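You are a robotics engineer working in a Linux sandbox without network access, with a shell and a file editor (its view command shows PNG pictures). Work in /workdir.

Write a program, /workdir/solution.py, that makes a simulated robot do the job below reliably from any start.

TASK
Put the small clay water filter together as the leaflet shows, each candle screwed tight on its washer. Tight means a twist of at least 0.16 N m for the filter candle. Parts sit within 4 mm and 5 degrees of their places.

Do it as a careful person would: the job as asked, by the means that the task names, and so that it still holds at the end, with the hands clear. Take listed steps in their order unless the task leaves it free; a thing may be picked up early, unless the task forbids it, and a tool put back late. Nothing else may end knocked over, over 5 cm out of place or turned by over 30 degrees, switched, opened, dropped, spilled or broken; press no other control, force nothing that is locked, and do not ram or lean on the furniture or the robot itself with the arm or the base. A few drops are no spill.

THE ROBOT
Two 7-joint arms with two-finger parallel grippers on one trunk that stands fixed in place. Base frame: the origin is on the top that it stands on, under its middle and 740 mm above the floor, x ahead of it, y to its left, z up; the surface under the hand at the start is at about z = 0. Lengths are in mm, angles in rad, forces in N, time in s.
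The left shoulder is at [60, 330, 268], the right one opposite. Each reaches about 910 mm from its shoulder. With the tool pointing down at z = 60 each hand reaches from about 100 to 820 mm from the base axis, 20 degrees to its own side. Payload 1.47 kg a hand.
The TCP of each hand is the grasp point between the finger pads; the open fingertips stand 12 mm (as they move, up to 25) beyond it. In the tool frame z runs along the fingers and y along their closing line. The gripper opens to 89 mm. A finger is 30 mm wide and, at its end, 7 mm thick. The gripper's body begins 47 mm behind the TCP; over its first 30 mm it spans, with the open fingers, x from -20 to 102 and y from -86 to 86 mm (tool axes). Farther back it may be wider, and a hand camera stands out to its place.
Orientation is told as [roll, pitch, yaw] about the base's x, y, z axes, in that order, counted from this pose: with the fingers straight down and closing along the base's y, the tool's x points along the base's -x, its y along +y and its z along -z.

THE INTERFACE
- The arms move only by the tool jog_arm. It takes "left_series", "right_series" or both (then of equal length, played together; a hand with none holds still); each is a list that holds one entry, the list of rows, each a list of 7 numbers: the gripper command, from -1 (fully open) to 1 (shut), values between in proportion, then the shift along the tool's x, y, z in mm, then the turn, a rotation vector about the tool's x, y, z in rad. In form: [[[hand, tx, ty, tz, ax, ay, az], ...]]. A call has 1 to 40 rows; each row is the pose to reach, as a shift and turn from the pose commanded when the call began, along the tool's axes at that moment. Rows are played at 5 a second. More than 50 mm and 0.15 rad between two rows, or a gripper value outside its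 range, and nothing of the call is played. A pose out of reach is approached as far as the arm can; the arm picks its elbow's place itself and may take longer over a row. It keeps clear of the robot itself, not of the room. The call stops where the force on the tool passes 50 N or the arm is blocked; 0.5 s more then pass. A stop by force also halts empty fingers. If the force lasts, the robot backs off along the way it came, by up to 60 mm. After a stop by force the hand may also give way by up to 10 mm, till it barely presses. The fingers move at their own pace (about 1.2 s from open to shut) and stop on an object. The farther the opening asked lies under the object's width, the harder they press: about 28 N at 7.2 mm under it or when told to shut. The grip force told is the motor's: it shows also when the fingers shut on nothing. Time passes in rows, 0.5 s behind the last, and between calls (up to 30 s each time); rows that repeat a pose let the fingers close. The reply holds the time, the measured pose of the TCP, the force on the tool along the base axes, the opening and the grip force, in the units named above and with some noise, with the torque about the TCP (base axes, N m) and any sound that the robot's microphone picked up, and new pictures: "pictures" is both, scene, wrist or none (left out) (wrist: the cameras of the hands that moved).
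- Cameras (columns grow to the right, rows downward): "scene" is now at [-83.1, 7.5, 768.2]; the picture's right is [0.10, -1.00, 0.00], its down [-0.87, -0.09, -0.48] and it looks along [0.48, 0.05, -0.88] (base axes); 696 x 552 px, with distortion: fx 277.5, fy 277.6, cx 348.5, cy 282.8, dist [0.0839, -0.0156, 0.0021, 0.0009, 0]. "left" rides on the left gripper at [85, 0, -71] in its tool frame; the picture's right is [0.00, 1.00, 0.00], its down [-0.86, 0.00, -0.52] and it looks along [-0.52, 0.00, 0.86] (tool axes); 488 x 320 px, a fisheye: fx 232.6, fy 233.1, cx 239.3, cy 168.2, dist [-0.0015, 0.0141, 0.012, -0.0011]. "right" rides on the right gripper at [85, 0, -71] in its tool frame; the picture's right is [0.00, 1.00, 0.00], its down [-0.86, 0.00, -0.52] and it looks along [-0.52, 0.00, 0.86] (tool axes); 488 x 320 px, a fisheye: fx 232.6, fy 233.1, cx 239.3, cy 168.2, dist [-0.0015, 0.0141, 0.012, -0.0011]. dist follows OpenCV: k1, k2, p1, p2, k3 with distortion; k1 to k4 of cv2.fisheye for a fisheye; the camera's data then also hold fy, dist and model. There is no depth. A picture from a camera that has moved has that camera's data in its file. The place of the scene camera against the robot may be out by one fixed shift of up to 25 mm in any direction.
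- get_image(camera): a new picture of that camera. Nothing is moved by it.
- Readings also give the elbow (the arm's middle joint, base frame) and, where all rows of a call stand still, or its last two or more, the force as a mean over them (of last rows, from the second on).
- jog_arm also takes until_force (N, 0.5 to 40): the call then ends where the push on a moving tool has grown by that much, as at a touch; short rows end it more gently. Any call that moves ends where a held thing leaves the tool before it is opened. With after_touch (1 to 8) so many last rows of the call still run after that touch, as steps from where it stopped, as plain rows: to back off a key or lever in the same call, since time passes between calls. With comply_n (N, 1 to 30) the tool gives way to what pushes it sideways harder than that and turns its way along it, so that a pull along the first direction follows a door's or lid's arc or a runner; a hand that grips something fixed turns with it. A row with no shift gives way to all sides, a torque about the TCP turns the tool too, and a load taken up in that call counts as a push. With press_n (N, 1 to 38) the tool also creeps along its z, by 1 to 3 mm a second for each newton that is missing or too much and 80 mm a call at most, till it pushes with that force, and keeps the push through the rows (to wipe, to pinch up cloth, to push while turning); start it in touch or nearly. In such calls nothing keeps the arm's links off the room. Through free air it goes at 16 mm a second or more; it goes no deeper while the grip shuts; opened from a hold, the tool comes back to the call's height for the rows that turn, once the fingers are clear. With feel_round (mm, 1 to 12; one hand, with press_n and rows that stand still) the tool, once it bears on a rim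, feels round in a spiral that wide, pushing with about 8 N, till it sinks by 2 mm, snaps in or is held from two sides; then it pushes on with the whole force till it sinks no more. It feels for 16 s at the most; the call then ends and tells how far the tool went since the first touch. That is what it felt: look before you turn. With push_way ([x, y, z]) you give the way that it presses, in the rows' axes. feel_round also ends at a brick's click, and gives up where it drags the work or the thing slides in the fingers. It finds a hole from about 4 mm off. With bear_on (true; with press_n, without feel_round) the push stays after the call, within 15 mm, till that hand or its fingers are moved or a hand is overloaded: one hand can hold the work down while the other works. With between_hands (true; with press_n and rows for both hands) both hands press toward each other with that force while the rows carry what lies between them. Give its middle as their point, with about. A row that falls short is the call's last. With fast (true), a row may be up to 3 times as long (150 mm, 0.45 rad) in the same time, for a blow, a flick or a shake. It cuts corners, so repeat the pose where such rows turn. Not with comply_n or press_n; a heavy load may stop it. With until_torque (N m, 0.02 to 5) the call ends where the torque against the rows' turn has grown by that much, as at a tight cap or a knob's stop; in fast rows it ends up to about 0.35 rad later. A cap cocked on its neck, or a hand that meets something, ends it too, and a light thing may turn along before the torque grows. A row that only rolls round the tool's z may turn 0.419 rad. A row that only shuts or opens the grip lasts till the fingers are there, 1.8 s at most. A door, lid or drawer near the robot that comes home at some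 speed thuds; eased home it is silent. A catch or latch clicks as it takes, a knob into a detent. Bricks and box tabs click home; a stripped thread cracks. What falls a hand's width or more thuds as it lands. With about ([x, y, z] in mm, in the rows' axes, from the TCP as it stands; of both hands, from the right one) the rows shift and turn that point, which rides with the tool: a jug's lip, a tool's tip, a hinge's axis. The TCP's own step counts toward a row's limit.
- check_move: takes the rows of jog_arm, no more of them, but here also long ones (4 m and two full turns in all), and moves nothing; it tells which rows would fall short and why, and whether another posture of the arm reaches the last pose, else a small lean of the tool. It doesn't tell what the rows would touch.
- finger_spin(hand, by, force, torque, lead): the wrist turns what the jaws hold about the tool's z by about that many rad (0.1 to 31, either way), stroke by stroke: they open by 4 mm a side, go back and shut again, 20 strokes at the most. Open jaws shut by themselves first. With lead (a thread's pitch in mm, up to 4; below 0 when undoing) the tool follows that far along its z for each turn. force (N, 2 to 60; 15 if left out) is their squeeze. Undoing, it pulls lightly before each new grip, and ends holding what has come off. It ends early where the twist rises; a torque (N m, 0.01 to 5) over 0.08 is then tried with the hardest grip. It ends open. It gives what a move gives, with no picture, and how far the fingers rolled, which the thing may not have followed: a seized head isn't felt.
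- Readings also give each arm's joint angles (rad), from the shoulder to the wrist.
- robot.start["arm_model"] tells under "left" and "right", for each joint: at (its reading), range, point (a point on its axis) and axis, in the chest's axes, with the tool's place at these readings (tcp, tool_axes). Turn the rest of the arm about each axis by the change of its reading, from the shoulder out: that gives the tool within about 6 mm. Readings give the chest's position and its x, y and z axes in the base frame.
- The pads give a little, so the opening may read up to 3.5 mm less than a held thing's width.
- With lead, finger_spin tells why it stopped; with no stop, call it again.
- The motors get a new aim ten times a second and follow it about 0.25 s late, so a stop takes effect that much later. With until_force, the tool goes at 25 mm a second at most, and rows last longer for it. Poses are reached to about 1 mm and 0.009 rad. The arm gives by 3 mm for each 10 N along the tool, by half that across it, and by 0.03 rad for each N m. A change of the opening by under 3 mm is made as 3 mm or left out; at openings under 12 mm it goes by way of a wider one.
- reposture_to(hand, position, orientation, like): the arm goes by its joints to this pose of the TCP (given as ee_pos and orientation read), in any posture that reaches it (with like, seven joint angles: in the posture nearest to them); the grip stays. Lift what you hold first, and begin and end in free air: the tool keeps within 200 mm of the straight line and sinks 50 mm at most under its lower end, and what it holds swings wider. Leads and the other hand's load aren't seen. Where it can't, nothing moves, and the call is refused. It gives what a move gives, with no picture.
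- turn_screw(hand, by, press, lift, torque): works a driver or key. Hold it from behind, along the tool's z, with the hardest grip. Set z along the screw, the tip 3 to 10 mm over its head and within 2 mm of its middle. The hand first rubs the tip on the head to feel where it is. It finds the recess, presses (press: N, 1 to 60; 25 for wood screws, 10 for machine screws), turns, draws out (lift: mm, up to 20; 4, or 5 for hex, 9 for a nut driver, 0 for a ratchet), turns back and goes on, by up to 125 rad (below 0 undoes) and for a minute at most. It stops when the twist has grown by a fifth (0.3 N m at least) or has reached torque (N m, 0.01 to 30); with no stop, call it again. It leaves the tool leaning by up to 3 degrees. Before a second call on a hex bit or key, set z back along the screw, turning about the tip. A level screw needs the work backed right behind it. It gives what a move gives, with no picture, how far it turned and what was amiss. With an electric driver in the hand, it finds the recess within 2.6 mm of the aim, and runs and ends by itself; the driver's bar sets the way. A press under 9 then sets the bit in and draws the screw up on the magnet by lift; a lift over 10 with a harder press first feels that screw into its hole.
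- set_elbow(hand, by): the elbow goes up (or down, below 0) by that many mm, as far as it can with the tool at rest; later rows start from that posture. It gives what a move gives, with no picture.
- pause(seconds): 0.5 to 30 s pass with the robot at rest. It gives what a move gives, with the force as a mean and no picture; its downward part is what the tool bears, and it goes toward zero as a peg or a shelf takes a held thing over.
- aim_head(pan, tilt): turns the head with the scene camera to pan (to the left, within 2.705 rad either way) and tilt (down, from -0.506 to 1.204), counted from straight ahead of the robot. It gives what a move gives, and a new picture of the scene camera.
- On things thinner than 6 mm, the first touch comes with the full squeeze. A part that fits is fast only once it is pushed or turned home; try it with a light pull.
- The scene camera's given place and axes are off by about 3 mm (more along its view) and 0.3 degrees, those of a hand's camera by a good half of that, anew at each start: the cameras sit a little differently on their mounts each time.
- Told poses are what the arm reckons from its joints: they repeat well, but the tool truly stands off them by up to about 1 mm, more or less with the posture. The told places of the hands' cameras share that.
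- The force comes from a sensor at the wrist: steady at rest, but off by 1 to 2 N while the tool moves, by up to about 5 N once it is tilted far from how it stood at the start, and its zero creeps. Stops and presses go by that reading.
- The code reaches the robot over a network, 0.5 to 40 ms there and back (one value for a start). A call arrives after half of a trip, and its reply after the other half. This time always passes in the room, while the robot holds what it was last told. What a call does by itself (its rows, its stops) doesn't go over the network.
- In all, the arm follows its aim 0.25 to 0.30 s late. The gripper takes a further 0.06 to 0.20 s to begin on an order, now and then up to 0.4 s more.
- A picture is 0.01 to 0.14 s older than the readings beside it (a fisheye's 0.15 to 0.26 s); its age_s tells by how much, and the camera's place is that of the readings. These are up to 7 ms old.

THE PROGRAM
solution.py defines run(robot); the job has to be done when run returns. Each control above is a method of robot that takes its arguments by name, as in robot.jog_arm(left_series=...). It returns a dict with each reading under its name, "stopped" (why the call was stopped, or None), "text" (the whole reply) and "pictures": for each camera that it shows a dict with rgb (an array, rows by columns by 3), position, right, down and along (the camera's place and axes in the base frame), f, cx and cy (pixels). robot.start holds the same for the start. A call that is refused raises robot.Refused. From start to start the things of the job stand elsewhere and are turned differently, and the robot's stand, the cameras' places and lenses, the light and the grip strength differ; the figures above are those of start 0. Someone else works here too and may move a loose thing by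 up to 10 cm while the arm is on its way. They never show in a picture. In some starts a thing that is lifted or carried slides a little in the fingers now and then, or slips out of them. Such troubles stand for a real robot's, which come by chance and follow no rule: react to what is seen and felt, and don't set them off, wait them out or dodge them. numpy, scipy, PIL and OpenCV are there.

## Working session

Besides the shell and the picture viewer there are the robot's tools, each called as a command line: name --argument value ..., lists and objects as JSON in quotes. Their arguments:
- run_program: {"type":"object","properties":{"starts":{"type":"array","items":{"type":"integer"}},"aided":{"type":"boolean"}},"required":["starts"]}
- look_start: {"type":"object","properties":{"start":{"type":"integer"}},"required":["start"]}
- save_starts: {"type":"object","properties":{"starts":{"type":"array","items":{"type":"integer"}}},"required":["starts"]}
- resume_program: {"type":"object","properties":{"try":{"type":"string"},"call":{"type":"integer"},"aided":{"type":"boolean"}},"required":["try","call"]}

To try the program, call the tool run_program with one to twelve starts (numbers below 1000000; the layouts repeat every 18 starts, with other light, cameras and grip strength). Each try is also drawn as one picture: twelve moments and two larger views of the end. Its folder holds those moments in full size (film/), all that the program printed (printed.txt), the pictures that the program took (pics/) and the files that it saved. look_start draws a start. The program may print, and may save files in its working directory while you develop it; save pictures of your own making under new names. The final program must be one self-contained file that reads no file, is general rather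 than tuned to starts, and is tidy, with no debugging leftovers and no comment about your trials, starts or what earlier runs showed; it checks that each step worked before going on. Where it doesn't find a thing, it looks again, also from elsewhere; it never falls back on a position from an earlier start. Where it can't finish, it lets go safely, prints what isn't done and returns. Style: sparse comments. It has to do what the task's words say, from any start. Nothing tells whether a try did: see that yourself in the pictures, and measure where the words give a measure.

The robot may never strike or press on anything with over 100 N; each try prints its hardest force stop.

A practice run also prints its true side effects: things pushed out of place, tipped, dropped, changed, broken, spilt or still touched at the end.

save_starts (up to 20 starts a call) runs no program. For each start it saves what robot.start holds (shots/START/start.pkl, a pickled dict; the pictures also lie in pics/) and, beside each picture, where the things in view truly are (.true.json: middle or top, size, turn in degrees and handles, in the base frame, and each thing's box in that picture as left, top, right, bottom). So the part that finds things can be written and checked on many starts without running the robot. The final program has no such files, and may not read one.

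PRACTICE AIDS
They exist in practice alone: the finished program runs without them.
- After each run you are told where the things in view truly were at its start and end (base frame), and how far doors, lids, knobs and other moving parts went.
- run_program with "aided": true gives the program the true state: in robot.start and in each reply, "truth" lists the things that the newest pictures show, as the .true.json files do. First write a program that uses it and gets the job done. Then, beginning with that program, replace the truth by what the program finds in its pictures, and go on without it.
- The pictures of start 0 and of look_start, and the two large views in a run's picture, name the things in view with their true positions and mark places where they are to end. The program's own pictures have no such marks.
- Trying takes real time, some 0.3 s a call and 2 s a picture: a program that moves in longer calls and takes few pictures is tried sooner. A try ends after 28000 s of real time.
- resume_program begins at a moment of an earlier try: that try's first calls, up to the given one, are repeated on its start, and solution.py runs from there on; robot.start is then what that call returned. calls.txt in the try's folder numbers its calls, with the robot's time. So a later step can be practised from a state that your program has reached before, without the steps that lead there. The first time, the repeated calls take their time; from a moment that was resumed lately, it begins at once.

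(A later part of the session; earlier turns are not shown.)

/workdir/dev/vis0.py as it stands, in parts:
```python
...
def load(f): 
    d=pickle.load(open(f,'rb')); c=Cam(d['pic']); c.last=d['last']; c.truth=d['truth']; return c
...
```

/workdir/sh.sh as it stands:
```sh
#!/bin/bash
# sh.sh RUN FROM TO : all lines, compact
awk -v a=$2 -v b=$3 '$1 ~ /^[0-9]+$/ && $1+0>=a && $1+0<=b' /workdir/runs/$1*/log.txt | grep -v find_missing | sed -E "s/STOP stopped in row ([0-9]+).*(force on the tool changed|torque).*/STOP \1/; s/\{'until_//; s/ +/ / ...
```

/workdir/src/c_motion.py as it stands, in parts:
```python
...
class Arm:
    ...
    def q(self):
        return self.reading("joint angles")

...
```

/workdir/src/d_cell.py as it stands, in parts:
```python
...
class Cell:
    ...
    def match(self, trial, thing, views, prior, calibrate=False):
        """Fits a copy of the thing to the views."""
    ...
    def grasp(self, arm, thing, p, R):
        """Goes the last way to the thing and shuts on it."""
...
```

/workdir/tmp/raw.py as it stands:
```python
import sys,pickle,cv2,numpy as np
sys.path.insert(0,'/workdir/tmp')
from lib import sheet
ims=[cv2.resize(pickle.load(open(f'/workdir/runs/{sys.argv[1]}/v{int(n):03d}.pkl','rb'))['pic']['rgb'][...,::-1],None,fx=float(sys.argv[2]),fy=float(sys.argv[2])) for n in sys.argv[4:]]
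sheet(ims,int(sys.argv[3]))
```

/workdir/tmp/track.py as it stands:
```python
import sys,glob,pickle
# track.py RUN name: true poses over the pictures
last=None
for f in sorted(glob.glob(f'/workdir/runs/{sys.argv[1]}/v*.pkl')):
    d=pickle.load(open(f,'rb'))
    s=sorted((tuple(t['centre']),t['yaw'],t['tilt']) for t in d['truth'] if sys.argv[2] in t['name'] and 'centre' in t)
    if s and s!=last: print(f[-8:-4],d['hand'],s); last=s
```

```bash
cd /workdir; ./sh.sh 046_start323 55 66;  ./sh.sh 046_start323 66 126 | grep -v ' \. ' ; grep -m3 'find_missing.*candle' runs/046_start323/log.txt | cut -c1-900 | grep -o '<candle[^>]*>' | tr '\n' ' '; echo; python tmp/track.py 046_start323 'filter candle' | awk '{k=$0; sub(/^v[0-9]+ [a-zA-Z]+ /,"",k); if(k!=p)print; p=k}' | cut -c1-200 | head -24
```

```text
 55 = calibrate q0.99 [2. -1.2 1.1 0.4 0.9 0.]
 55 = measure True q0.99 [v1,v2,v3,v4] <lower pot [455.1 169.6 84.] tilt 1.1> err[0.1 -0.4 -1.] tt0 ty90.0
 55 = measure True q0.95 [v4,v5,v6] <upper pot [435.2 509.3 71.2] tilt 0.5> err[0.2 -0.7 0.2] tt0 ty90.0
 55 = measure True q0.99 [v2,v3,v4,v5] <lid [574.6 354.5 34.] tilt 0.3> err[-0.4 -0.5 -1.] tt0 ty90.0
 55 = measure True q0.94 [v1,v2,v3] <plate [434.7 -169.9 26.3] tilt 0.5> err[-0.3 0.1 -0.7] tt0 ty90.0 yaw -60.0 [0, 1, 2]
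 55 #### step 1 call 55 cpu 18
 55 > secure_candles
 55 > pick L <candle [567.7 607.6 34.5] tilt 90.0>
 55 = approach [555.1 596.6 45.5] z[-0. -0. -10.] x[7.5 6.6 -0.] cost 7.5 q[-0.1 0.5 -0.5 1.8 0.3 0.9 0.]
 56 . jog l t86 [572.4 353.8 249.5] w 56.9 g 0.1 F [-0.2 -0.1 -0.2] Mz 0.01 q7 -2.04 
 56 > observe L <candle [567.7 607.6 34.5] tilt 90.0>
 57 . rep l t91 [541.5 560.3 191.4] w 56.9 g 0.0 F [-0.1 -0.1 0.3] Mz 0.04 q7 0.82 
 58 . heard thud, thud
 59 = measure False q0.00 [v17] <candle [567.7 607.6 34.5] tilt 90.0> err[-71.3 43.6 0.5] tt90 ty-136.0
 59 = measure False q0.00 [v17] <candle [567.7 607.6 34.5] tilt 90.0> err[-71.3 43.6 0.5] tt90 ty-136.0
 60 . rep l t93 [538.8 558.5 284.5] w 56.9 g 0.1 F [-0.3 -0.2 0.5] Mz 0.02 q7 0.76 
 63 . rep l t98 [628.1 503.9 235.3] w 56.9 g 0.0 F [0.1 -0.2 0.] Mz 0.01 q7 -1.33 
 65 ! observe Lost the candle isn't where it was
 65 ! pick Lost the candle isn't where it was
 65 ! secure_candles Lost the candle isn't where it was
 65 > recover the candle isn't where it was 1
 65 > secure_candles
 65 > hunt [candle]
 66 . rep l t102 [466.5 477.9 386.8] w 56.9 g 0.1 F [-0.2 -0.1 0.1] Mz 0.0 q7 -0.66 
 126 #### step 2 call 126 cpu 37
 126 > place_plate
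<candle [640.2 563.7  33.5] tilt 87.8> <candle [567.7 607.6  33.6] tilt 89.1> <candle [411.1 314.6  33.6] tilt 87.6> <candle [640.2 563.7  34.5] tilt 90.0> <candle [411.1 314.6  34.5] tilt 90.0> <candle [640.2 563.7  34.5] tilt 90.0> <candle [411.1 314.6  34.5] tilt 90.0> 
v000 None [((411.0, 314.0, 34.0), -31.0, 90), ((567.0, 608.0, 34.0), -49.0, 90), ((640.0, 565.0, 34.0), -136.0, 90)]
v017 left [((410.0, 315.0, 34.0), -31.0, 90), ((416.0, 797.0, -661.0), 44.0, 14), ((639.0, 564.0, 34.0), -136.0, 90)]
v018 left [((380.0, 867.0, -718.0), -2.0, 90), ((410.0, 315.0, 34.0), -31.0, 90), ((639.0, 564.0, 34.0), -136.0, 90)]
v067 left [((380.0, 867.0, -718.0), -2.0, 90), ((417.0, -97.0, 94.0), -60.0, 90), ((639.0, 564.0, 34.0), -136.0, 90)]
v068 right [((380.0, 867.0, -718.0), -2.0, 90), ((417.0, -99.0, 34.0), -60.0, 90), ((639.0, 564.0, 34.0), -136.0, 90)]
v070 right [((380.0, 867.0, -718.0), -2.0, 90), ((440.0, -7.0, 302.0), -176.0, 45), ((639.0, 564.0, 34.0), -136.0, 90)]
v071 left [((380.0, 867.0, -718.0), -2.0, 90), ((462.0, 134.0, 237.0), 125.0, 1), ((639.0, 564.0, 34.0), -136.0, 90)]
v072 left [((380.0, 867.0, -718.0), -2.0, 90), ((493.0, 151.0, 322.0), -160.0, 0), ((639.0, 564.0, 34.0), -136.0, 90)]
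v073 left [((380.0, 867.0, -718.0), -2.0, 90), ((492.0, 149.0, 210.0), 141.0, 0), ((639.0, 564.0, 34.0), -136.0, 90)]
v075 left [((380.0, 867.0, -718.0), -2.0, 90), ((418.0, -96.0, 94.0), 151.0, 90), ((492.0, 149.0, 210.0), 141.0, 0)]
v076 right [((380.0, 867.0, -718.0), -2.0, 90), ((418.0, -96.0, 34.0), 150.0, 90), ((492.0, 149.0, 210.0), 141.0, 0)]
v078 right [((360.0, 73.0, 302.0), 176.0, 45), ((380.0, 867.0, -718.0), -2.0, 90), ((492.0, 149.0, 210.0), 141.0, 0)]
v079 left [((380.0, 867.0, -718.0), -2.0, 90), ((421.0, 157.0, 243.0), 145.0, 1), ((492.0, 149.0, 210.0), 141.0, 0)]
v080 left [((380.0, 867.0, -718.0), -2.0, 90), ((458.0, 214.0, 323.0), -155.0, 0), ((492.0, 149.0, 210.0), 141.0, 0)]
v081 right [((380.0, 867.0, -718.0), -2.0, 90), ((463.0, 211.0, 210.0), 142.0, 0), ((483.0, 141.0, 210.0), 130.0, 0)]
```

```bash
cd /workdir; python tmp/track.py 046_start323 'upper clay pot' | awk '{k=$0; sub(/^v[0-9]+ [a-zA-Z]+ /,"",k); if(k!=p)print; p=k}' | cut -c1-200 | head; python tmp/raw.py 046_start323 1 3 13 14 15 16 17 18; grep -n 'heard\|thud' runs/046_start323/log.txt | head -5 | cut -c1-150; cat tmp/track.py
```

```text
v000 None [((435.0, 510.0, 71.0), 90.0, 0)]
v017 left [((429.0, 481.0, 71.0), 90.0, 0)]
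46:  58      . heard thud, thud
import sys,glob,pickle
# track.py RUN name: true poses over the pictures
last=None
for f in sorted(glob.glob(f'/workdir/runs/{sys.argv[1]}/v*.pkl')):
    d=pickle.load(open(f,'rb'))
    s=sorted((tuple(t['centre']),t['yaw'],t['tilt']) for t in d['truth'] if sys.argv[2] in t['name'] and 'centre' in t)
    if s and s!=last: print(f[-8:-4],d['hand'],s); last=s
```

View /workdir/tmp/v.png

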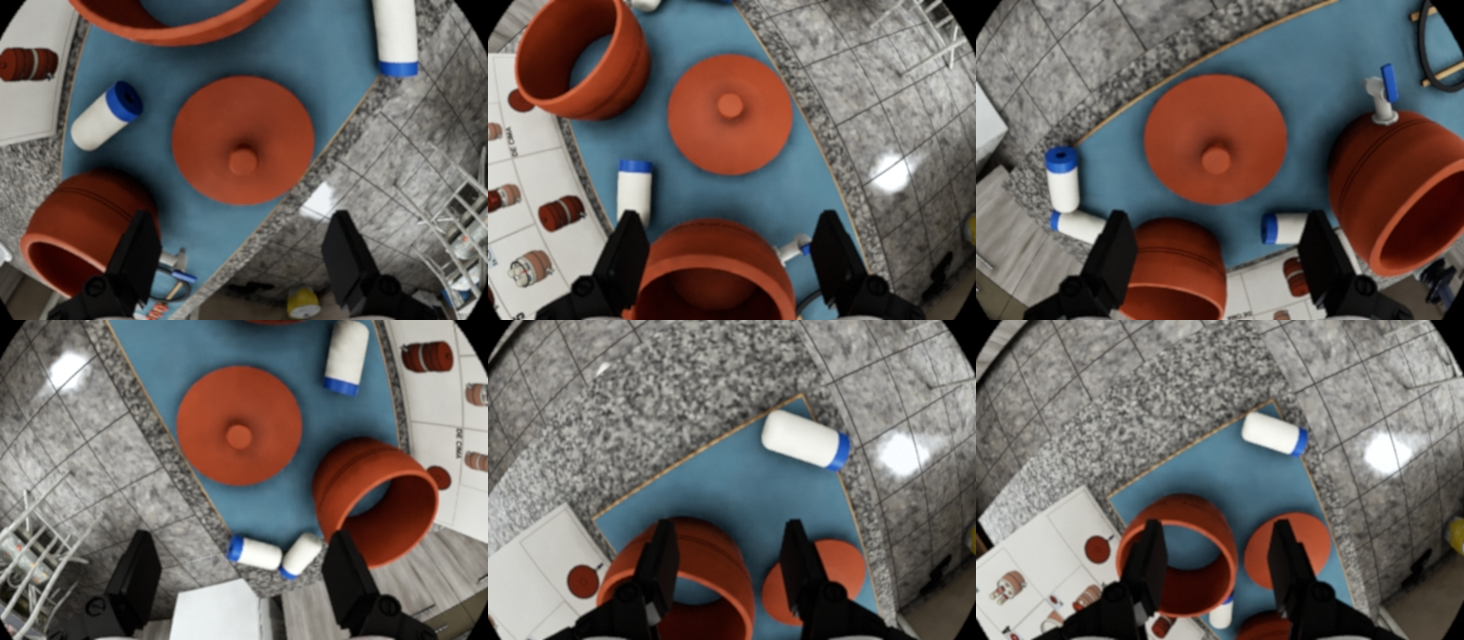

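```bash
cd /workdir; for d in runs/*; do n=${d##*start}; if [ $((n%18)) = 17 ] && [ -f $d/log.txt ]; then r=${d##*/}; echo "== $r $(grep -c . $d/log.txt)"; python - <<E
import glob,pickle,re
last=None
for f in sorted(glob.glob('$d/v*.pkl'))[:60]:
    d=pickle.load(open(f,'rb'))
    s=[(tuple(t['centre'])) for t in d['truth'] if ('filter candle' in t['name'] and 'centre' in t and t['centre'][1]>590) or 'upper' in t['name']]
    if s and s!=last: print(' ',f[-8:-4],s); last=s
E
grep -m1 -A8 '> pick . <candle \[56' $d/log.txt | grep ' \. ' | cut -c1-70 | head -3; fi; done
```

```text
== 036_start17 725
  v000 [(435.0, 510.0, 71.0), (567.0, 608.0, 34.0)]
  v019 [(435.0, 510.0, 71.0)]
  57     . jog l t88 [575.5 358.7 247.1] w 56.8 g 0.1 F [ 0.   0.  -0.
  58      . rep l t93 [518.7 578.8 190.7] w 56.8 g 0.1 F [-0.2  0.3 -0
  61     . rep l t96 [546.4 638.9 120.3] w 56.8 g 0.1 F [ 0.   0.1 -0.
== 041_start125 713
  v000 [(435.0, 510.0, 71.0), (567.0, 608.0, 34.0)]
  v019 [(435.0, 510.0, 71.0)]
  56     . jog l t81 [577.  356.6 248. ] w 57.0 g 0.1 F [-0.6 -0.2 -0.
  57      . rep l t85 [539.1 558.6 190.2] w 57.0 g 0.1 F [-0.2 -0.3 -0
  60     . rep l t89 [546.6 640.4 119.6] w 57.0 g 0.0 F [-0.4 -0.3 -0.
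== 046_start323 847
  v000 [(435.0, 510.0, 71.0), (567.0, 608.0, 34.0)]
  v017 [(429.0, 481.0, 71.0), (416.0, 797.0, -661.0)]
  v018 [(429.0, 481.0, 71.0), (380.0, 867.0, -718.0)]
  56     . jog l t86 [572.4 353.8 249.5] w 56.9 g 0.1 F [-0.2 -0.1 -0.
  57      . rep l t91 [541.5 560.3 191.4] w 56.9 g 0.0 F [-0.1 -0.1  0
  58      . heard thud, thud
```

```bash
cd /workdir; cat > tmp/slips.py <<'E'
import glob,re,numpy as np,sys
pat=re.compile(r'^\s*(\d+)\s+\. (\w+) ([lr]) t(\d+) \[([^\]]*)\] w ([\d.]+) g ([\d.]+)')
npick={};
for f in sorted(glob.glob('/workdir/runs/0[34]*/log.txt')):
    if int(f.split('/')[3][:3])<36: continue
    L=open(f).read().split('\n'); grasp=None; kind=None; last=None; prev=None
    for i,l in enumerate(L):
        m=re.search(r'> pick (.) <(\w+)',l)
        if m: kind=m.group(2)
        m=pat.match(l)
        if m: prev=last; last=(int(m.group(1)),m.group(2),m.group(3),int(m.group(4)),np.array(m.group(5).split(),float),float(m.group(6)),l)
        if '> ease_out' in l: grasp=last; npick[kind]=npick.get(kind,0)+1
        if '> recover' in l and 'slipped' in l:
            # first call after the grasp where the width fell
            j=i; rows=[]
            while j>0 and '> ease_out' not in L[j]:
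                m=pat.match(L[j])
                if m: rows.append((int(m.group(1)),m.group(2),m.group(3),int(m.group(4)),np.array(m.group(5).split(),float),float(m.group(6)),'left the tool' in L[j]))
                j-=1
            rows=[grasp[:6]+('left the tool' in grasp[6],)]+rows[::-1]
            k=next((r for r in rows if r[6] or r[5]<grasp[5]-3),rows[-1])
            print(f.split('/')[3],kind,'call+',k[0]-grasp[0],k[1],'dt',k[3]-grasp[3],'d',(k[4]-grasp[4]).round(),'w',grasp[5],k[5],k[6])
print(npick)
E
python tmp/slips.py
```

```text
036_start17 washer call+ 1 jog dt 0 d [-0. -0. 29.] w 31.5 36.8 True
036_start17 washer call+ 1 jog dt 2 d [-0.  0. 28.] w 31.5 30.4 True
038_start15 ring call+ 2 rep dt 3 d [ 25.  16. 200.] w 11.5 4.0 True
040_start30 plate call+ 2 rep dt 3 d [ 44.  95. 181.] w 4.8 0.0 True
040_start43 candle call+ 1 jog dt 2 d [ 1.  0. 35.] w 43.7 11.5 True
041_start116 lid call+ 2 rep dt 3 d [ 31. -28. 134.] w 32.0 0.0 True
041_start122 plate call+ 2 rep dt 4 d [ 62. 102. 113.] w 4.8 0.0 True
041_start122 candle call+ 1 jog dt 1 d [ 0.  0. 30.] w 44.9 32.0 True
041_start125 candle call+ 2 rep dt 4 d [ 10.  -0. 154.] w 44.4 12.6 True
042_start112 plate call+ 2 rep dt 3 d [ 49. 104. 206.] w 4.7 0.0 True
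042_start116 washer call+ 1 jog dt 1 d [-0. -0. 30.] w 31.7 30.7 True
042_start116 ring call+ 2 rep dt 3 d [-81. -44. 313.] w 11.7 2.9 True
042_start122 candle call+ 1 jog dt 1 d [-0. -0. 69.] w 43.9 13.1 True
043_start118 candle call+ 1 jog dt 2 d [ 2.  1. 34.] w 43.6 0.0 True
043_start122 candle call+ 2 rep dt 3 d [-14.  14. 108.] w 44.4 13.6 True
043_start122 candle call+ 1 jog dt 2 d [-0.  0. 49.] w 43.9 27.1 True
046_start304 candle call+ 2 rep dt 5 d [  0.  -1. 210.] w 43.9 12.8 True
046_start308 candle call+ 2 rep dt 3 d [ 24. -80.  51.] w 43.7 9.9 True
046_start313 washer call+ 0 jog dt 0 d [0. 0. 0.] w 31.6 31.6 True
046_start313 washer call+ 1 jog dt 1 d [ 0. -1. 30.] w 31.6 31.2 False
046_start314 ring call+ 18 rep dt 27 d [-58.  36. 281.] w 11.5 5.2 False
046_start320 candle call+ 1 jog dt 2 d [ -0.  -1. 113.] w 44.5 24.5 True
{'candle': 271, 'plate': 67, 'washer': 195, 'ring': 61, 'upper': 58, 'lid': 57}
```

```bash
cd /workdir; for r in 040_start43 041_start122 041_start125 042_start122 043_start118 043_start122 046_start304 046_start308; do echo == $r; awk '/> pick . <candle/{p=$0} /= approach/&&!e{a=$0} /> ease_out/{e=1;g=prev} /> pick/{e=0} /> recover the candle slipped/{print p; print a; print g; s=1;next} s&&/= measure (True)|Lost/{print; s=0} {prev=$0}' runs/$r/log.txt | sed -E "s/ +/ /g; s/\[ /[/g; s/ \]/]/g" | cut -c1-130; done
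```

```text
== 040_start43
 174 > pick L <candle [506.8 245.4 34.5] tilt 90.0>
 179 = approach [500. 259.3 45.4] z[-0. 0. -10.] x[-4.6 8.9 0.] cost 0.5 q[0.2 0.1 0. 2.3 -0. 0.8 2.2]
 185 . jog l t254 [499.7 258.8 45.5] w 43.7 g 27.1 F [-0.1 -0.4 0.4] Mz 0.0 q7 2.20 
 201 = measure True q0.90 [v46] <candle [498.7 251.2 33.6] tilt 89.2> err[0.7 -0.8 -0.4] tt90 ty27.0
== 041_start122
 313 > pick R <candle [405.9 -97.6 34.5] tilt 90.0>
 316 = approach [400. -114.7 45.5] z[-0. -0. -10.] x[0.1 10. -0.] cost 0.0 q[0.6 -0.1 0. 2.4 -0. 0.8 -1.]
 322 . jog r t527 [400.1 -114.5 45.5] w 44.9 g 27.1 F [0. 0. -0.5] Mz 0.02 q7 -1.00 
 339 = measure True q0.89 [v62] <candle [401.6 -103.5 32.8] tilt 89.1> err[0.6 -0.5 -1.2] tt90 ty180.0
== 041_start125
 305 > pick L <candle [410.9 314.5 33.5] tilt 87.3>
 310 = approach [418.1 329.8 43.8] z[-0.6 -0.9 -9.9] x[-5.1 -8.5 1.1] cost 0.4 q[-0.1 -0.1 0. 2.5 0.1 0.8 -2.3]
 316 . jog l t517 [418.3 330.2 44.2] w 44.4 g 27.1 F [-0.5 -0.4 0.2] Mz 0.02 q7 -2.29 
 331 = measure True q0.85 [v54] <candle [442.6 362.3 35.2] tilt 90.5> err[-0.4 0.3 1.2] tt90 ty-24.0
== 042_start122
 404 > pick L <candle [641. 741.9 22.5] tilt 90.0>
 409 = approach [651.4 741.6 37.1] z[2.9 3. -9.1] x[-9.2 -1.7 -3.6] cost 4.7 q[-0.2 0.7 -0.5 1.7 0.4 0.4 2.5]
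 415 . jog l t669 [651.6 741.4 37.7] w 43.9 g 27.1 F [-1.4 0. 0.4] Mz -0.04 q7 2.49 LEAF 8 q[-2.4 9.2 -4.4 14.9 5.2 4. 24.9] 
 430 = measure True q0.90 [v67] <candle [643.9 746.5 24.] tilt 89.5> err[0.9 -0.5 2.] tt90 ty-77.0
== 043_start118
 199 > pick R <candle [405.9 -94.9 34.5] tilt 90.0>
 203 = approach [414.6 -81.8 45.6] z[0. 0. -10.] x[5. 8.7 0.] cost 0.5 q[0.6 0. 0. 2.3 0. 0.8 -0.4]
 209 . jog r t300 [414.2 -82.4 46.5] w 43.6 g 20.8 F [-0.8 0. 2.4] Mz -0.01 q7 -0.43 
 226 = measure True q0.90 [v49] <candle [409.2 -94.5 33.6] tilt 90.3> err[-0.8 0.5 -0.4] tt90 ty-30.0
== 043_start122
 187 > pick R <candle [406.5 -7.1 34.5] tilt 90.0>
 191 = approach [391.4 -14.7 45.5] z[0. 0. -10.] x[8.7 5. 0.] cost 0.0 q[0.8 0.1 0. 2.2 -0. 0.8 0.2]
 197 . jog r t274 [392. -14.7 46.] w 44.4 g 26.4 F [0.3 -0.6 0.2] Mz -0.01 q7 0.24 
 214 = measure True q0.89 [v49] <candle [389.5 6.8 33.9] tilt 89.8> err[-0.5 -1.2 -0.1] tt90 ty133.0
 412 > pick L <candle [640.9 742.7 22.5] tilt 90.0>
 417 = approach [651.3 741. 37.1] z[2.9 3. -9.1] x[-9.2 -1.8 -3.6] cost 4.7 q[-0.2 0.7 -0.5 1.7 0.4 0.4 2.5]
 423 . jog l t676 [651.6 740.8 38.1] w 43.9 g 27.1 F [-0.2 0.5 1.4] Mz -0.06 q7 2.50 LEAF 9 q[-2.4 9.2 -4.4 15. 5.1 4. 25.] 
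 435 ! observe Lost the candle isn't where it was
== 046_start304
 176 > pick L <candle [422.5 329. 34.5] tilt 90.0>
 180 = approach [421.1 345.4 45.2] z[-0. -2.2 -9.8] x[-0.1 -9.8 2.2] cost 0.8 q[-0.2 -0.1 0. 2.5 0.3 0.8 -2.]
 186 . jog l t264 [421.1 345.6 45.9] w 43.9 g 24.2 F [-0.8 -0.6 2.8] Mz 0.02 q7 -2.06 
 201 = measure True q0.89 [v45] <candle [402.8 350.2 34.] tilt 89.2> err[-0.2 0.2 -0.] tt90 ty-38.0
== 046_start308
 318 > pick L <candle [652.3 654.2 26.8] tilt 97.2>
 323 = approach [647.9 638.7 39.4] z[0.3 1.1 -9.9] x[2.8 9.5 1.1] cost 0.4 q[-0.1 0.8 -0.5 1.4 0.3 1. 0.7]
 329 . jog l t568 [648. 639. 39.7] w 43.7 g 23.3 F [0.6 0.9 0.] Mz -0.02 q7 0.64 
 345 = measure True q0.92 [v54] <candle [640.8 647.6 26.1] tilt 99.6> err[-0.2 -0.4 -0.9] tt100 ty175.0
```

```bash
cd /workdir; cat > tmp/slides.py <<'E'
import glob,re,numpy as np,collections
D=collections.defaultdict(list)
for f in sorted(glob.glob('/workdir/runs/04*/log.txt')):
    kind=None; n=0
    for l in open(f):
        m=re.search(r'> pick (.) <(\w+)',l)
        if m: kind=m.group(2); n=0
        if '> hand_over' in l: kind='giver'; n=0
        m=re.search(r'= check_load q([\d.]+)/([\d.]+) v\d+ mid \[([^\]]*)\] axis \[([^\]]*)\](?: err\[([^\]]*)\])?',l)
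        if m:
            mid=np.array(m.group(3).split(),float); ax=np.array(m.group(4).split(),float); e=np.array(m.group(5).split(),float) if m.group(5) else np.zeros(3)
            k=kind
            if kind=='giver' and n>0: k='taker'
            if k=='candle' : k='candle-ax' if abs(ax[2])>50 else 'candle-across'
            if n==0 or k=='taker': D[k].append((mid[2],e[2],ax,f.split('/')[3],l.split()[0]))
            n+=1
for k,v in D.items():
    z=np.array([x[0]+x[1] for x in v]); med=np.median(z)
    print(k,len(v),'median',med.round(1),'pct',np.percentile(z-med,[5,25,75,95]).round(1))
    print('   ',[(x[3][:3]+x[3][9:],x[4],round(x[0]+x[1]-med,1),x[2].round().tolist()[:2]) for x in v if abs(x[0]+x[1]-med)>(2.5 if 'cand' not in k and k!='giver' else 5)][:14])
E
python tmp/slides.py
```

```text
candle-across 71 median 12.4 pct [-2.8 -0.9  1.9  6.3]
    [('041118', '351', np.float64(23.6), [-57.0, 1.0]), ('041125', '71', np.float64(10.4), [-57.0, 1.0]), ('043208', '195', np.float64(5.7), [56.0, 1.0]), ('043209', '77', np.float64(-5.9), [54.0, -0.0]), ('044218', '423', np.float64(9.1), [-56.0, -0.0]), ('044223', '401', np.float64(6.8), [-52.0, -0.0])]
plate 56 median 25.7 pct [-0.9 -0.4  0.4  6. ]
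    [('04030', '193', np.float64(-2.7), [5.0, 0.0]), ('04043', '81', np.float64(9.2), [0.0, -3.0]), ('041111', '102', np.float64(3.6), [0.0, -1.0]), ('044218', '74', np.float64(8.8), [0.0, 3.0]), ('044223', '79', np.float64(7.4), [-0.0, -3.0]), ('046304', '71', np.float64(3.5), [-0.0, 1.0]), ('046308', '70', np.float64(2.6), [0.0, 2.0]), ('046320', '95', np.float64(5.5), [1.0, 1.0])]
washer 168 median 19.7 pct [-1.2 -0.5  0.4  5.2]
    [('04030', '309', np.float64(5.5), [-15.0, -0.0]), ('041105', '192', np.float64(6.3), [-20.0, -2.0]), ('041111', '188', np.float64(5.9), [-20.0, -2.0]), ('041112', '197', np.float64(6.2), [-20.0, 1.0]), ('041114', '207', np.float64(6.4), [-20.0, -2.0]), ('042112', '231', np.float64(5.4), [-20.0, -3.0]), ('042207', '172', np.float64(6.1), [-19.0, -1.0]), ('042213', '200', np.float64(6.5), [-19.0, -2.0]), ('043209', '189', np.float64(5.7), [-18.0, -2.0]), ('043210', '207', np.float64(4.9), [-19.0, -2.0]), ('046304', '163', np.float64(-4.0), [0.0, -1.0]), ('046313', '123', np.float64(-2.7), [15.0, 1.0])]
giver 154 median 11.7 pct [-2.6 -1.1  0.9  6.6]
    [('04022', '280', np.float64(7.3), [-56.0, -0.0]), ('04037', '345', np.float64(7.5), [54.0, -0.0]), ('041112', '292', np.float64(6.4), [-56.0, -1.0]), ('041122', '474', np.float64(8.6), [-57.0, 0.0]), ('042112', '333', np.float64(6.6), [-56.0, -1.0]), ('043112', '320', np.float64(5.5), [-56.0, -1.0]), ('044217', '357', np.float64(8.4), [54.0, -0.0]), ('044220', '294', np.float64(7.3), [-56.0, -1.0]), ('044221', '356', np.float64(7.1), [52.0, 0.0]), ('046308', '356', np.float64(6.6), [53.0, -0.0]), ('046315', '374', np.float64(7.2), [-56.0, -0.0])]
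taker 154 median 34.6 pct [-1.7 -0.8  0.8  2.8]
    [('041104', '294', np.float64(2.9), [0.0, -0.0]), ('041105', '299', np.float64(3.2), [-0.0, 0.0]), ('041112', '305', np.float64(3.6), [0.0, -0.0]), ('041125', '226', np.float64(2.7), [-2.0, -0.0]), ('042112', '272', np.float64(5.8), [0.0, -0.0]), ('044220', '228', np.float64(3.5), [0.0, -0.0]), ('044220', '308', np.float64(2.7), [-2.0, -1.0]), ('044221', '209', np.float64(3.5), [1.0, 0.0]), ('044222', '205', np.float64(4.4), [3.0, -1.0]), ('046314', '203', np.float64(6.2), [-3.0, -0.0])]
ring 51 median 19.9 pct [-2.  -0.5  0.3  1.1]
    [('043210', '528', np.float64(-4.1), [0.0, -0.0]), ('046314', '511', np.float64(-35.0), [-0.0, 0.0])]
upper 51 median 38.9 pct [-1.9 -1.   0.7  1.6]
    [('04030', '670', np.float64(2.7), [2.0, 9.0]), ('04047', '505', np.float64(-2.5), [0.0, -10.0]), ('043208', '546', np.float64(5.0), [1.0, -10.0])]
lid 49 median 29.1 pct [-0.6 -0.3  0.5  2.3]
    [('044220', '568', np.float64(2.8), [1.0, -0.0])]
candle-ax 6 median 34.9 pct [-0.8 -0.3  0.2  0.9]
    []
```

```bash
cd /workdir; ./sh.sh 046_start313 100 103; ./sh.sh 046_start313 222 246 | grep -v 'rep \|observe'; grep -c '> nudge_ring' runs/04*/log.txt | grep -v ':0'; cat > tmp/grip.py <<'E'
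import glob,re,numpy as np,collections
pat=re.compile(r'^\s*(\d+)\s+\. (\w+) ([lr]) t(\d+) \[([^\]]*)\] w ([\d.]+) g ([\d.]+)')
D=collections.defaultdict(list)
for f in sorted(glob.glob('/workdir/runs/04*/log.txt')):
    kind=None; cur=None; last=None
    for l in open(f):
        m=re.search(r'> pick (.) <(\w+)',l)
        if m: kind=m.group(2); cur=None
        m=pat.match(l)
        if m:
            last=(float(m.group(6)),float(m.group(7)),m.group(3))
            if cur is not None and last[2]==cur[0][2]: cur.append(last)
        if '> ease_out' in l: cur=[last]
        if cur and ('> align' in l or '> hand_over' in l):
            a=np.array([c[:2] for c in cur]); D[kind].append((a[0,0],(a[:,0]-a[0,0]).min(),(a[:,0]-a[0,0]).max(),a[:,1].min(),f.split('/')[3])); cur=None
        if '> recover' in l: cur=None
for k,v in D.items():
    a=np.array([x[:4] for x in v]); print(k,len(a),'w0',np.percentile(a[:,0],[0,50,100]),'dmin',np.sort(a[:,1])[:4].round(1),'dmax',np.sort(a[:,2])[-4:].round(1),'gmin',np.sort(a[:,3])[:6], np.median(a[:,3]))
E
python tmp/grip.py
```

```text
 100 . jog r t146 [281.7 -242.2 85.2] w 48.0 g 0.0 F [-0.2 0.3 0.4] Mz 0.0 q7 -0.30 
 101 . jog r t148 [275.7 -247.8 41.] w 48.0 g 0.1 F [-0.2 0.2 0.] Mz 0.0 q7 -0.28 force': 4} 
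 102 . jog r t150 [275.7 -248. 42.] w 31.6 g 2.2 F [0. 0. -0.2] Mz -0.01 q7 -0.29 STOP stopped in row 1 (right hand): the held thing left the tool; the comma 
 102 > ease_out
 103 . jog r t152 [275.6 -247.9 72.1] w 30.8 g 0.2 F [-0.2 0.3 -0.3] Mz 0.0 q7 -0.30 
 103 ! pick Failed the washer slipped out of the hand
 103 ! place_washer Failed the washer slipped out of the hand
 103 > recover the washer slipped out of the hand 1
 103 > place_washer 0
 103 > pick R <washer [275.8 -247.6 14.] tilt 0.0>
 103 = approach [275.9 -247.6 34.3] z[-1.3 -1.3 -9.8] x[-7. -7. 1.8] cost 0.5 q[0.4 -0.5 0. 2.8 -0.1 1. 2.8]
 222 . jog r t338 [385.3 44.5 235.2] w 34.5 g 14.0 F [-0.3 0.4 0.] Mz -0.01 q7 -0.76 
 222 ! place_washer Askew the washer doesn't go onto its stud
 222 > recover the washer doesn't go onto its stud 5
 222 > set_aside R
 222 > hover R [<washer [203. -50. 14.] tilt 0.0>] 60
 222 = approach [201.6 -39.2 42.6] z[0.2 -3.5 -9.4] x[0.1 9.4 -3.5] cost 1.4 q[1.2 -0. 0. 2.4 -0.2 1.1 -0.2]
 226 = check_load q0.89/0.89 v39 mid [6.3 0.4 18.6] axis [-19.2 1.5 -54.] err[0.6 0.3 0.9] tt1 ty90.0
 226 > align R <washer [203. -50. 14.] tilt 0.0> 55 3
 227 . jog r t343 [202.1 -50.1 89.] w 34.5 g 13.8 F [-0.8 0.5 -0.1] Mz 0.03 q7 -0.26 force': 5} 
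 228 . jog r t349 [202.5 -49.3 40.9] w 34.5 g 13.8 F [0.1 0.1 0.7] Mz 0.02 q7 -0.20 force': 3} STOP 27
 228 = lower True off [0.5 0.5 7.3]
 228 > let_go R 60
 229 . jog r t350 [202.5 -49.3 40.9] w 45.6 g 0.1 F [-0.4 0.4 -0.2] Mz 0.02 q7 -0.20 
 230 . jog r t352 [200.3 -29.5 98.1] w 45.6 g 0.0 F [-0.3 0.2 0.1] Mz 0.01 q7 -0.24 
 230 > place_washer 0
 233 > pick L <washer [386.7 38.7 14.] tilt 0.0>
 233 ! approach Blocked the left hand has no free way in
 233 ! approach Blocked the left hand has no free way in
 233 ! pick Blocked the left hand can't get at the washer
 233 > pick R <washer [203.5 -49.5 21.] tilt 0.0>
 233 = approach [203.5 -49.5 41.] z[0. 0. -10.] x[7.1 7.1 0.] cost 0.0 q[1.1 -0.3 0. 2.7 0. 0.7 0.3]
 234 . jog r t359 [295.4 -377.3 439.8] w 48.8 g 0.0 F [-0.6 -0.2 -0.8] Mz 0.0 q7 0.00 
 238 = measure True q0.93 [v40] <washer [204.1 -49.1 20.9] tilt 0.0> err[1.1 0.9 6.9] tt0 ty90.0
 238 = approach [204.1 -49.1 40.9] z[0. 0. -10.] x[7.1 7.1 0.] cost 0.0 q[1.1 -0.3 0. 2.7 0. 0.7 0.3]
 241 = measure True q0.91 [v40,v41] <washer [204.8 -48.4 19.9] tilt 0.1> err[1.8 1.6 5.9] tt0 ty90.0
 242 . jog r t367 [204.9 -49. 86.5] w 48.8 g 0.0 F [-0.1 0.1 -0.3] Mz 0.0 q7 0.31 
 243 . jog r t370 [204.6 -48.2 41.] w 48.8 g 0.0 F [-0.4 0.1 -0.2] Mz -0.01 q7 0.31 force': 4} 
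 244 . jog r t371 [204.6 -48.2 41.] w 30.8 g 0.0 F [-0.3 0.1 -0.2] Mz 0.0 q7 0.31 
 245 . jog r t372 [204.7 -48.2 40.9] w 47.6 g 0.0 F [-0.3 0.2 -0.3] Mz 0.0 q7 0.31 
 246 . jog r t373 [204.5 -48.9 90.9] w 47.6 g 0.0 F [-0.3 0.1 -0.4] Mz -0.01 q7 0.30 
 246 ! pick Failed the grasp missed the washer
 246 ! place_washer Failed the grasp missed the washer
 246 > recover the grasp missed the washer 6
 246 > place_washer 0
candle 233 w0 [42.8 43.7 45. ] dmin [-1.3 -1.  -0.9 -0.8] dmax [0. 0. 0. 0.] gmin [18.6 18.9 19.  19.  19.2 19.3] 26.7
plate 56 w0 [3.9 4.8 5. ] dmin [0. 0. 0. 0.] dmax [0.  0.  0.  0.4] gmin [18.7 19.  19.2 19.4 20.3 20.4] 26.1
washer 168 w0 [31.9 32.4 36.9] dmin [-4.4 -1.  -0.8 -0.6] dmax [0.3 0.5 0.6 0.6] gmin [2.5 2.6 2.6 2.6 2.7 2.7] 3.4
ring 50 w0 [11.5 11.6 12. ] dmin [-0.8  0.   0.   0. ] dmax [0. 0. 0. 0.] gmin [12.9 13.5 13.7 14.1 14.2 14.3] 18.2
upper 51 w0 [7.1 7.9 8.6] dmin [-0.6 -0.2  0.   0. ] dmax [0.5 0.5 0.6 0.7] gmin [19.7 20.5 20.6 21.7 21.8 21.9] 27.5
lid 49 w0 [30.7 31.9 32.1] dmin [-0.5 -0.4  0.   0. ] dmax [0. 0. 0. 0.] gmin [19.3 20.4 20.9 21.3 21.3 21.5] 27.5
```

```bash
cd /workdir; awk '/#### step 11/{f=1} /#### step 12/{f=0} f' runs/046_start308/log.txt | grep 'check_load\|= lower\|until_force.: 4\|= measure.*\(upper\|plate\|lower\)\|!' | sed -E "s/STOP stopped in row ([0-9]+).*(force on the tool changed|torque).*/STOP \1/; s/\{'until_//; s/ +/ /g; s/\[ /[/g" | cut -c1-150 | tail -n +3; for f in runs/04[2-6]*/log.txt; do awk '/#### step 11/{s=1} /#### step 12/{s=0} s&&/= measure True.*<plate/{print; exit}' $f | grep -o 'err\[[^]]*\]'; done | tr -d '\n' | sed 's/err//g; s/  */ /g; s/ 0\. \]/]/g'; echo;  grep -B12 -A12 "can't make out the candle" runs/046_start304/log.txt | head -30 | sed -E "s/ +/ /g; s/\[ /[/g" | cut -c1-150
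```

```text
 500 . jog l t861 [445.6 509.2 122.2] w 39.6 g 0.1 F [0.7 0.5 0. ] Mz -0.01 q7 2.06 force': 4} 
 506 = measure True q0.93 [v75] <plate [454. 168.8 164. ] tilt 0.0> err[-0. -0.2 0. ] tt0 ty90.0 yaw -60.5 []
 510 = check_load q0.86/0.86 v76 mid [0.6 85.3 40.1] axis [0.5 -8.6 -56.6] err[-0.1 0.4 -0.3] tt1 ty160.0
 515 . jog l t884 [399.1 223.8 281.2] w 7.6 g 23.9 F [1.1 0.5 -5.3] Mz 0.04 q7 1.15 force': 4} STOP 9
 516 . jog l t885 [399. 223.7 281.2] w 7.6 g 23.4 F [1. 0.5 -5. ] Mz 0.04 q7 1.15 force': 4} STOP 3
 516 = lower False off [0.1 0.1 4.1]
 517 ! set_down Failed the upper pot doesn't go home
 517 ! stack Failed the upper pot doesn't go home
 522 = measure True q0.93 [v77] <plate [453.8 168.8 164. ] tilt 0.0> err[-0.2 -0.2 0. ] tt0 ty90.0 yaw -60.5 []
 526 = check_load q0.88/0.88 v78 mid [0.1 85.9 43.6] axis [0.8 -9.6 -56.5] err[0.1 -0.4 -0.2] tt1 ty115.0
 530 . jog l t906 [453.8 246.7 281.9] w 7.6 g 23.3 F [0.7 0.3 -6.2] Mz 0.05 q7 0.35 force': 4} STOP 11
 530 = lower True off [0.5 -0.2 0.5]
 538 = measure True q0.81 [v79,v80] <upper pot [455.2 169.7 223.9] tilt 0.3> err[0.2 -0.3 -1.1] tt0 ty115.0
 538 = measure True q0.87 [v79,v80] <lower pot [454.6 169.6 84.5] tilt 0.1> err[0.6 -0.4 -0.5] tt0 ty90.0
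[-0.3 0.5][ 1.3 -0.3][0.4 0.1][-0.2 0.2][-0.3 1.9][-0.3 1.][-0.9 0.1][-0.3 -0.3][0.5 0.3][-0.8 -0.][-0.4 0.7][ 0.1 -0.4][-0.5 -0.9][1.3 0.6][-0.8 -0.7][-0.3 0.1][ 0.5 -0.7][0.1 0.9][0.3 0.5][-0.5 0.1][-1.6 0.2][ 1. -0.1][-0.1 -0.4][-0. -0.2][-0.9 -0.3][0.2 0.2][0.2 0.9][0.7 0.1][-0.6 1.2][-0.1 0.4]
 420 . rep r t704 [438. -141.5 364.9] w 65.5 g 0.2 F [-1.8 0.7 -1.6] Mz -0.22 q7 1.41 
 421 . jog r t708 [438. -98.5 323.2] w 65.5 g 0.1 F [-1.7 0.7 -1.4] Mz -0.2 q7 1.39 {'until_force': 4} 
 422 . jog r t709 [439.4 -99.5 324. ] w 43.9 g 24.9 F [1.1 -0.1 -1.6] Mz -0.2 q7 1.39 
 423 . jog l t710 [440.2 -52.6 298.7] w 66.1 g 0.1 F [-0.7 -0.5 0. ] Mz 0.08 q7 -1.54 
 424 . jog l t712 [440.8 -10.2 341.5] w 66.1 g 0.0 F [-0.4 -0.5 -0.4] Mz 0.04 q7 -1.50 
 425 . rep l t714 [280.9 424.2 440. ] w 66.1 g 0.1 F [0.2 -0.2 0.4] Mz -0.01 q7 -0.01 
 426 . rep r t717 [338.1 106.7 288.1] w 43.9 g 24.2 F [-0.8 -0.1 -0.9] Mz -0.03 q7 0.86 
 428 = measure True q0.92 [v64] <plate [453.5 171.1 164. ] tilt 0.0> err[-0.5 0.1 0. ] tt0 ty-10.0 yaw -40.2 [2]
 428 > hover R [<candle [413.7 156.8 216.8] tilt 0.0>] 105
 428 = approach [413.6 154.6 255.7] z[-0. 0. -10.] x[-10. -0.1 0. ] cost 0.0 q[0.9 0.5 0. 1. 0. 1.7 -2.2]
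 429 . rep r t722 [404.6 137.7 334.8] w 43.9 g 24.3 F [-0.6 -0.5 -1.4] Mz 0.0 q7 -0.68 
 430 . rep r t724 [413.7 154.3 357.6] w 43.9 g 24.7 F [-0.3 -0.3 -1.2] Mz -0.02 q7 -2.20 
 432 ! check_load Askew can't make out the candle in the hand
 432 ! mount_candle Askew can't make out the candle in the hand
 432 > recover can't make out the candle in the hand 1
 432 > set_aside R
 432 > hover R [<candle [406. -91. 57.2] tilt 0.0>] 60
 432 = approach [405.4 -93.1 96.2] z[-0. 0. -10.] x[-9.7 2.5 0. ] cost 0.3 q[0.6 -0.1 0. 2.3 0. 0.9 -2.3]
 433 . rep r t727 [446.9 48.5 333.6] w 43.9 g 24.7 F [-0.6 -0.2 -1.1] Mz -0.02 q7 -2.25 
 434 . rep r t729 [405.4 -93. 153.1] w 43.9 g 24.5 F [-0.5 -0.3 -1. ] Mz -0.02 q7 -2.29 
 436 = check_load q0.57/0.57 v66 mid [-1.7 1.6 36.9] axis [2.3 0.4 -57.3] err[2.3 1.3 -1.3] tt6 ty-105.0
 436 > align R <candle [406. -91. 57.2] tilt 0.0> 55 3
 437 . jog r t732 [405.8 -92.4 148.9] w 43.9 g 24.4 F [-0.6 -0.4 -0.9] Mz -0.02 q7 -2.33 {'until_force': 5} 
 438 . jog r t738 [405.8 -92.4 94.1] w 43.9 g 24.2 F [-0.5 -0.8 0.4] Mz -0.01 q7 -2.34 {'until_force': 3} STOP stopped in row 30 (right hand): the for
 438 = lower True off [0.3 0. -0.1]
 438 > let_go R 60
 439 . jog r t739 [405.8 -92.4 94.1] w 56.0 g 0.0 F [-0.5 -0.1 0.2] Mz -0.02 q7 -2.34 
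```

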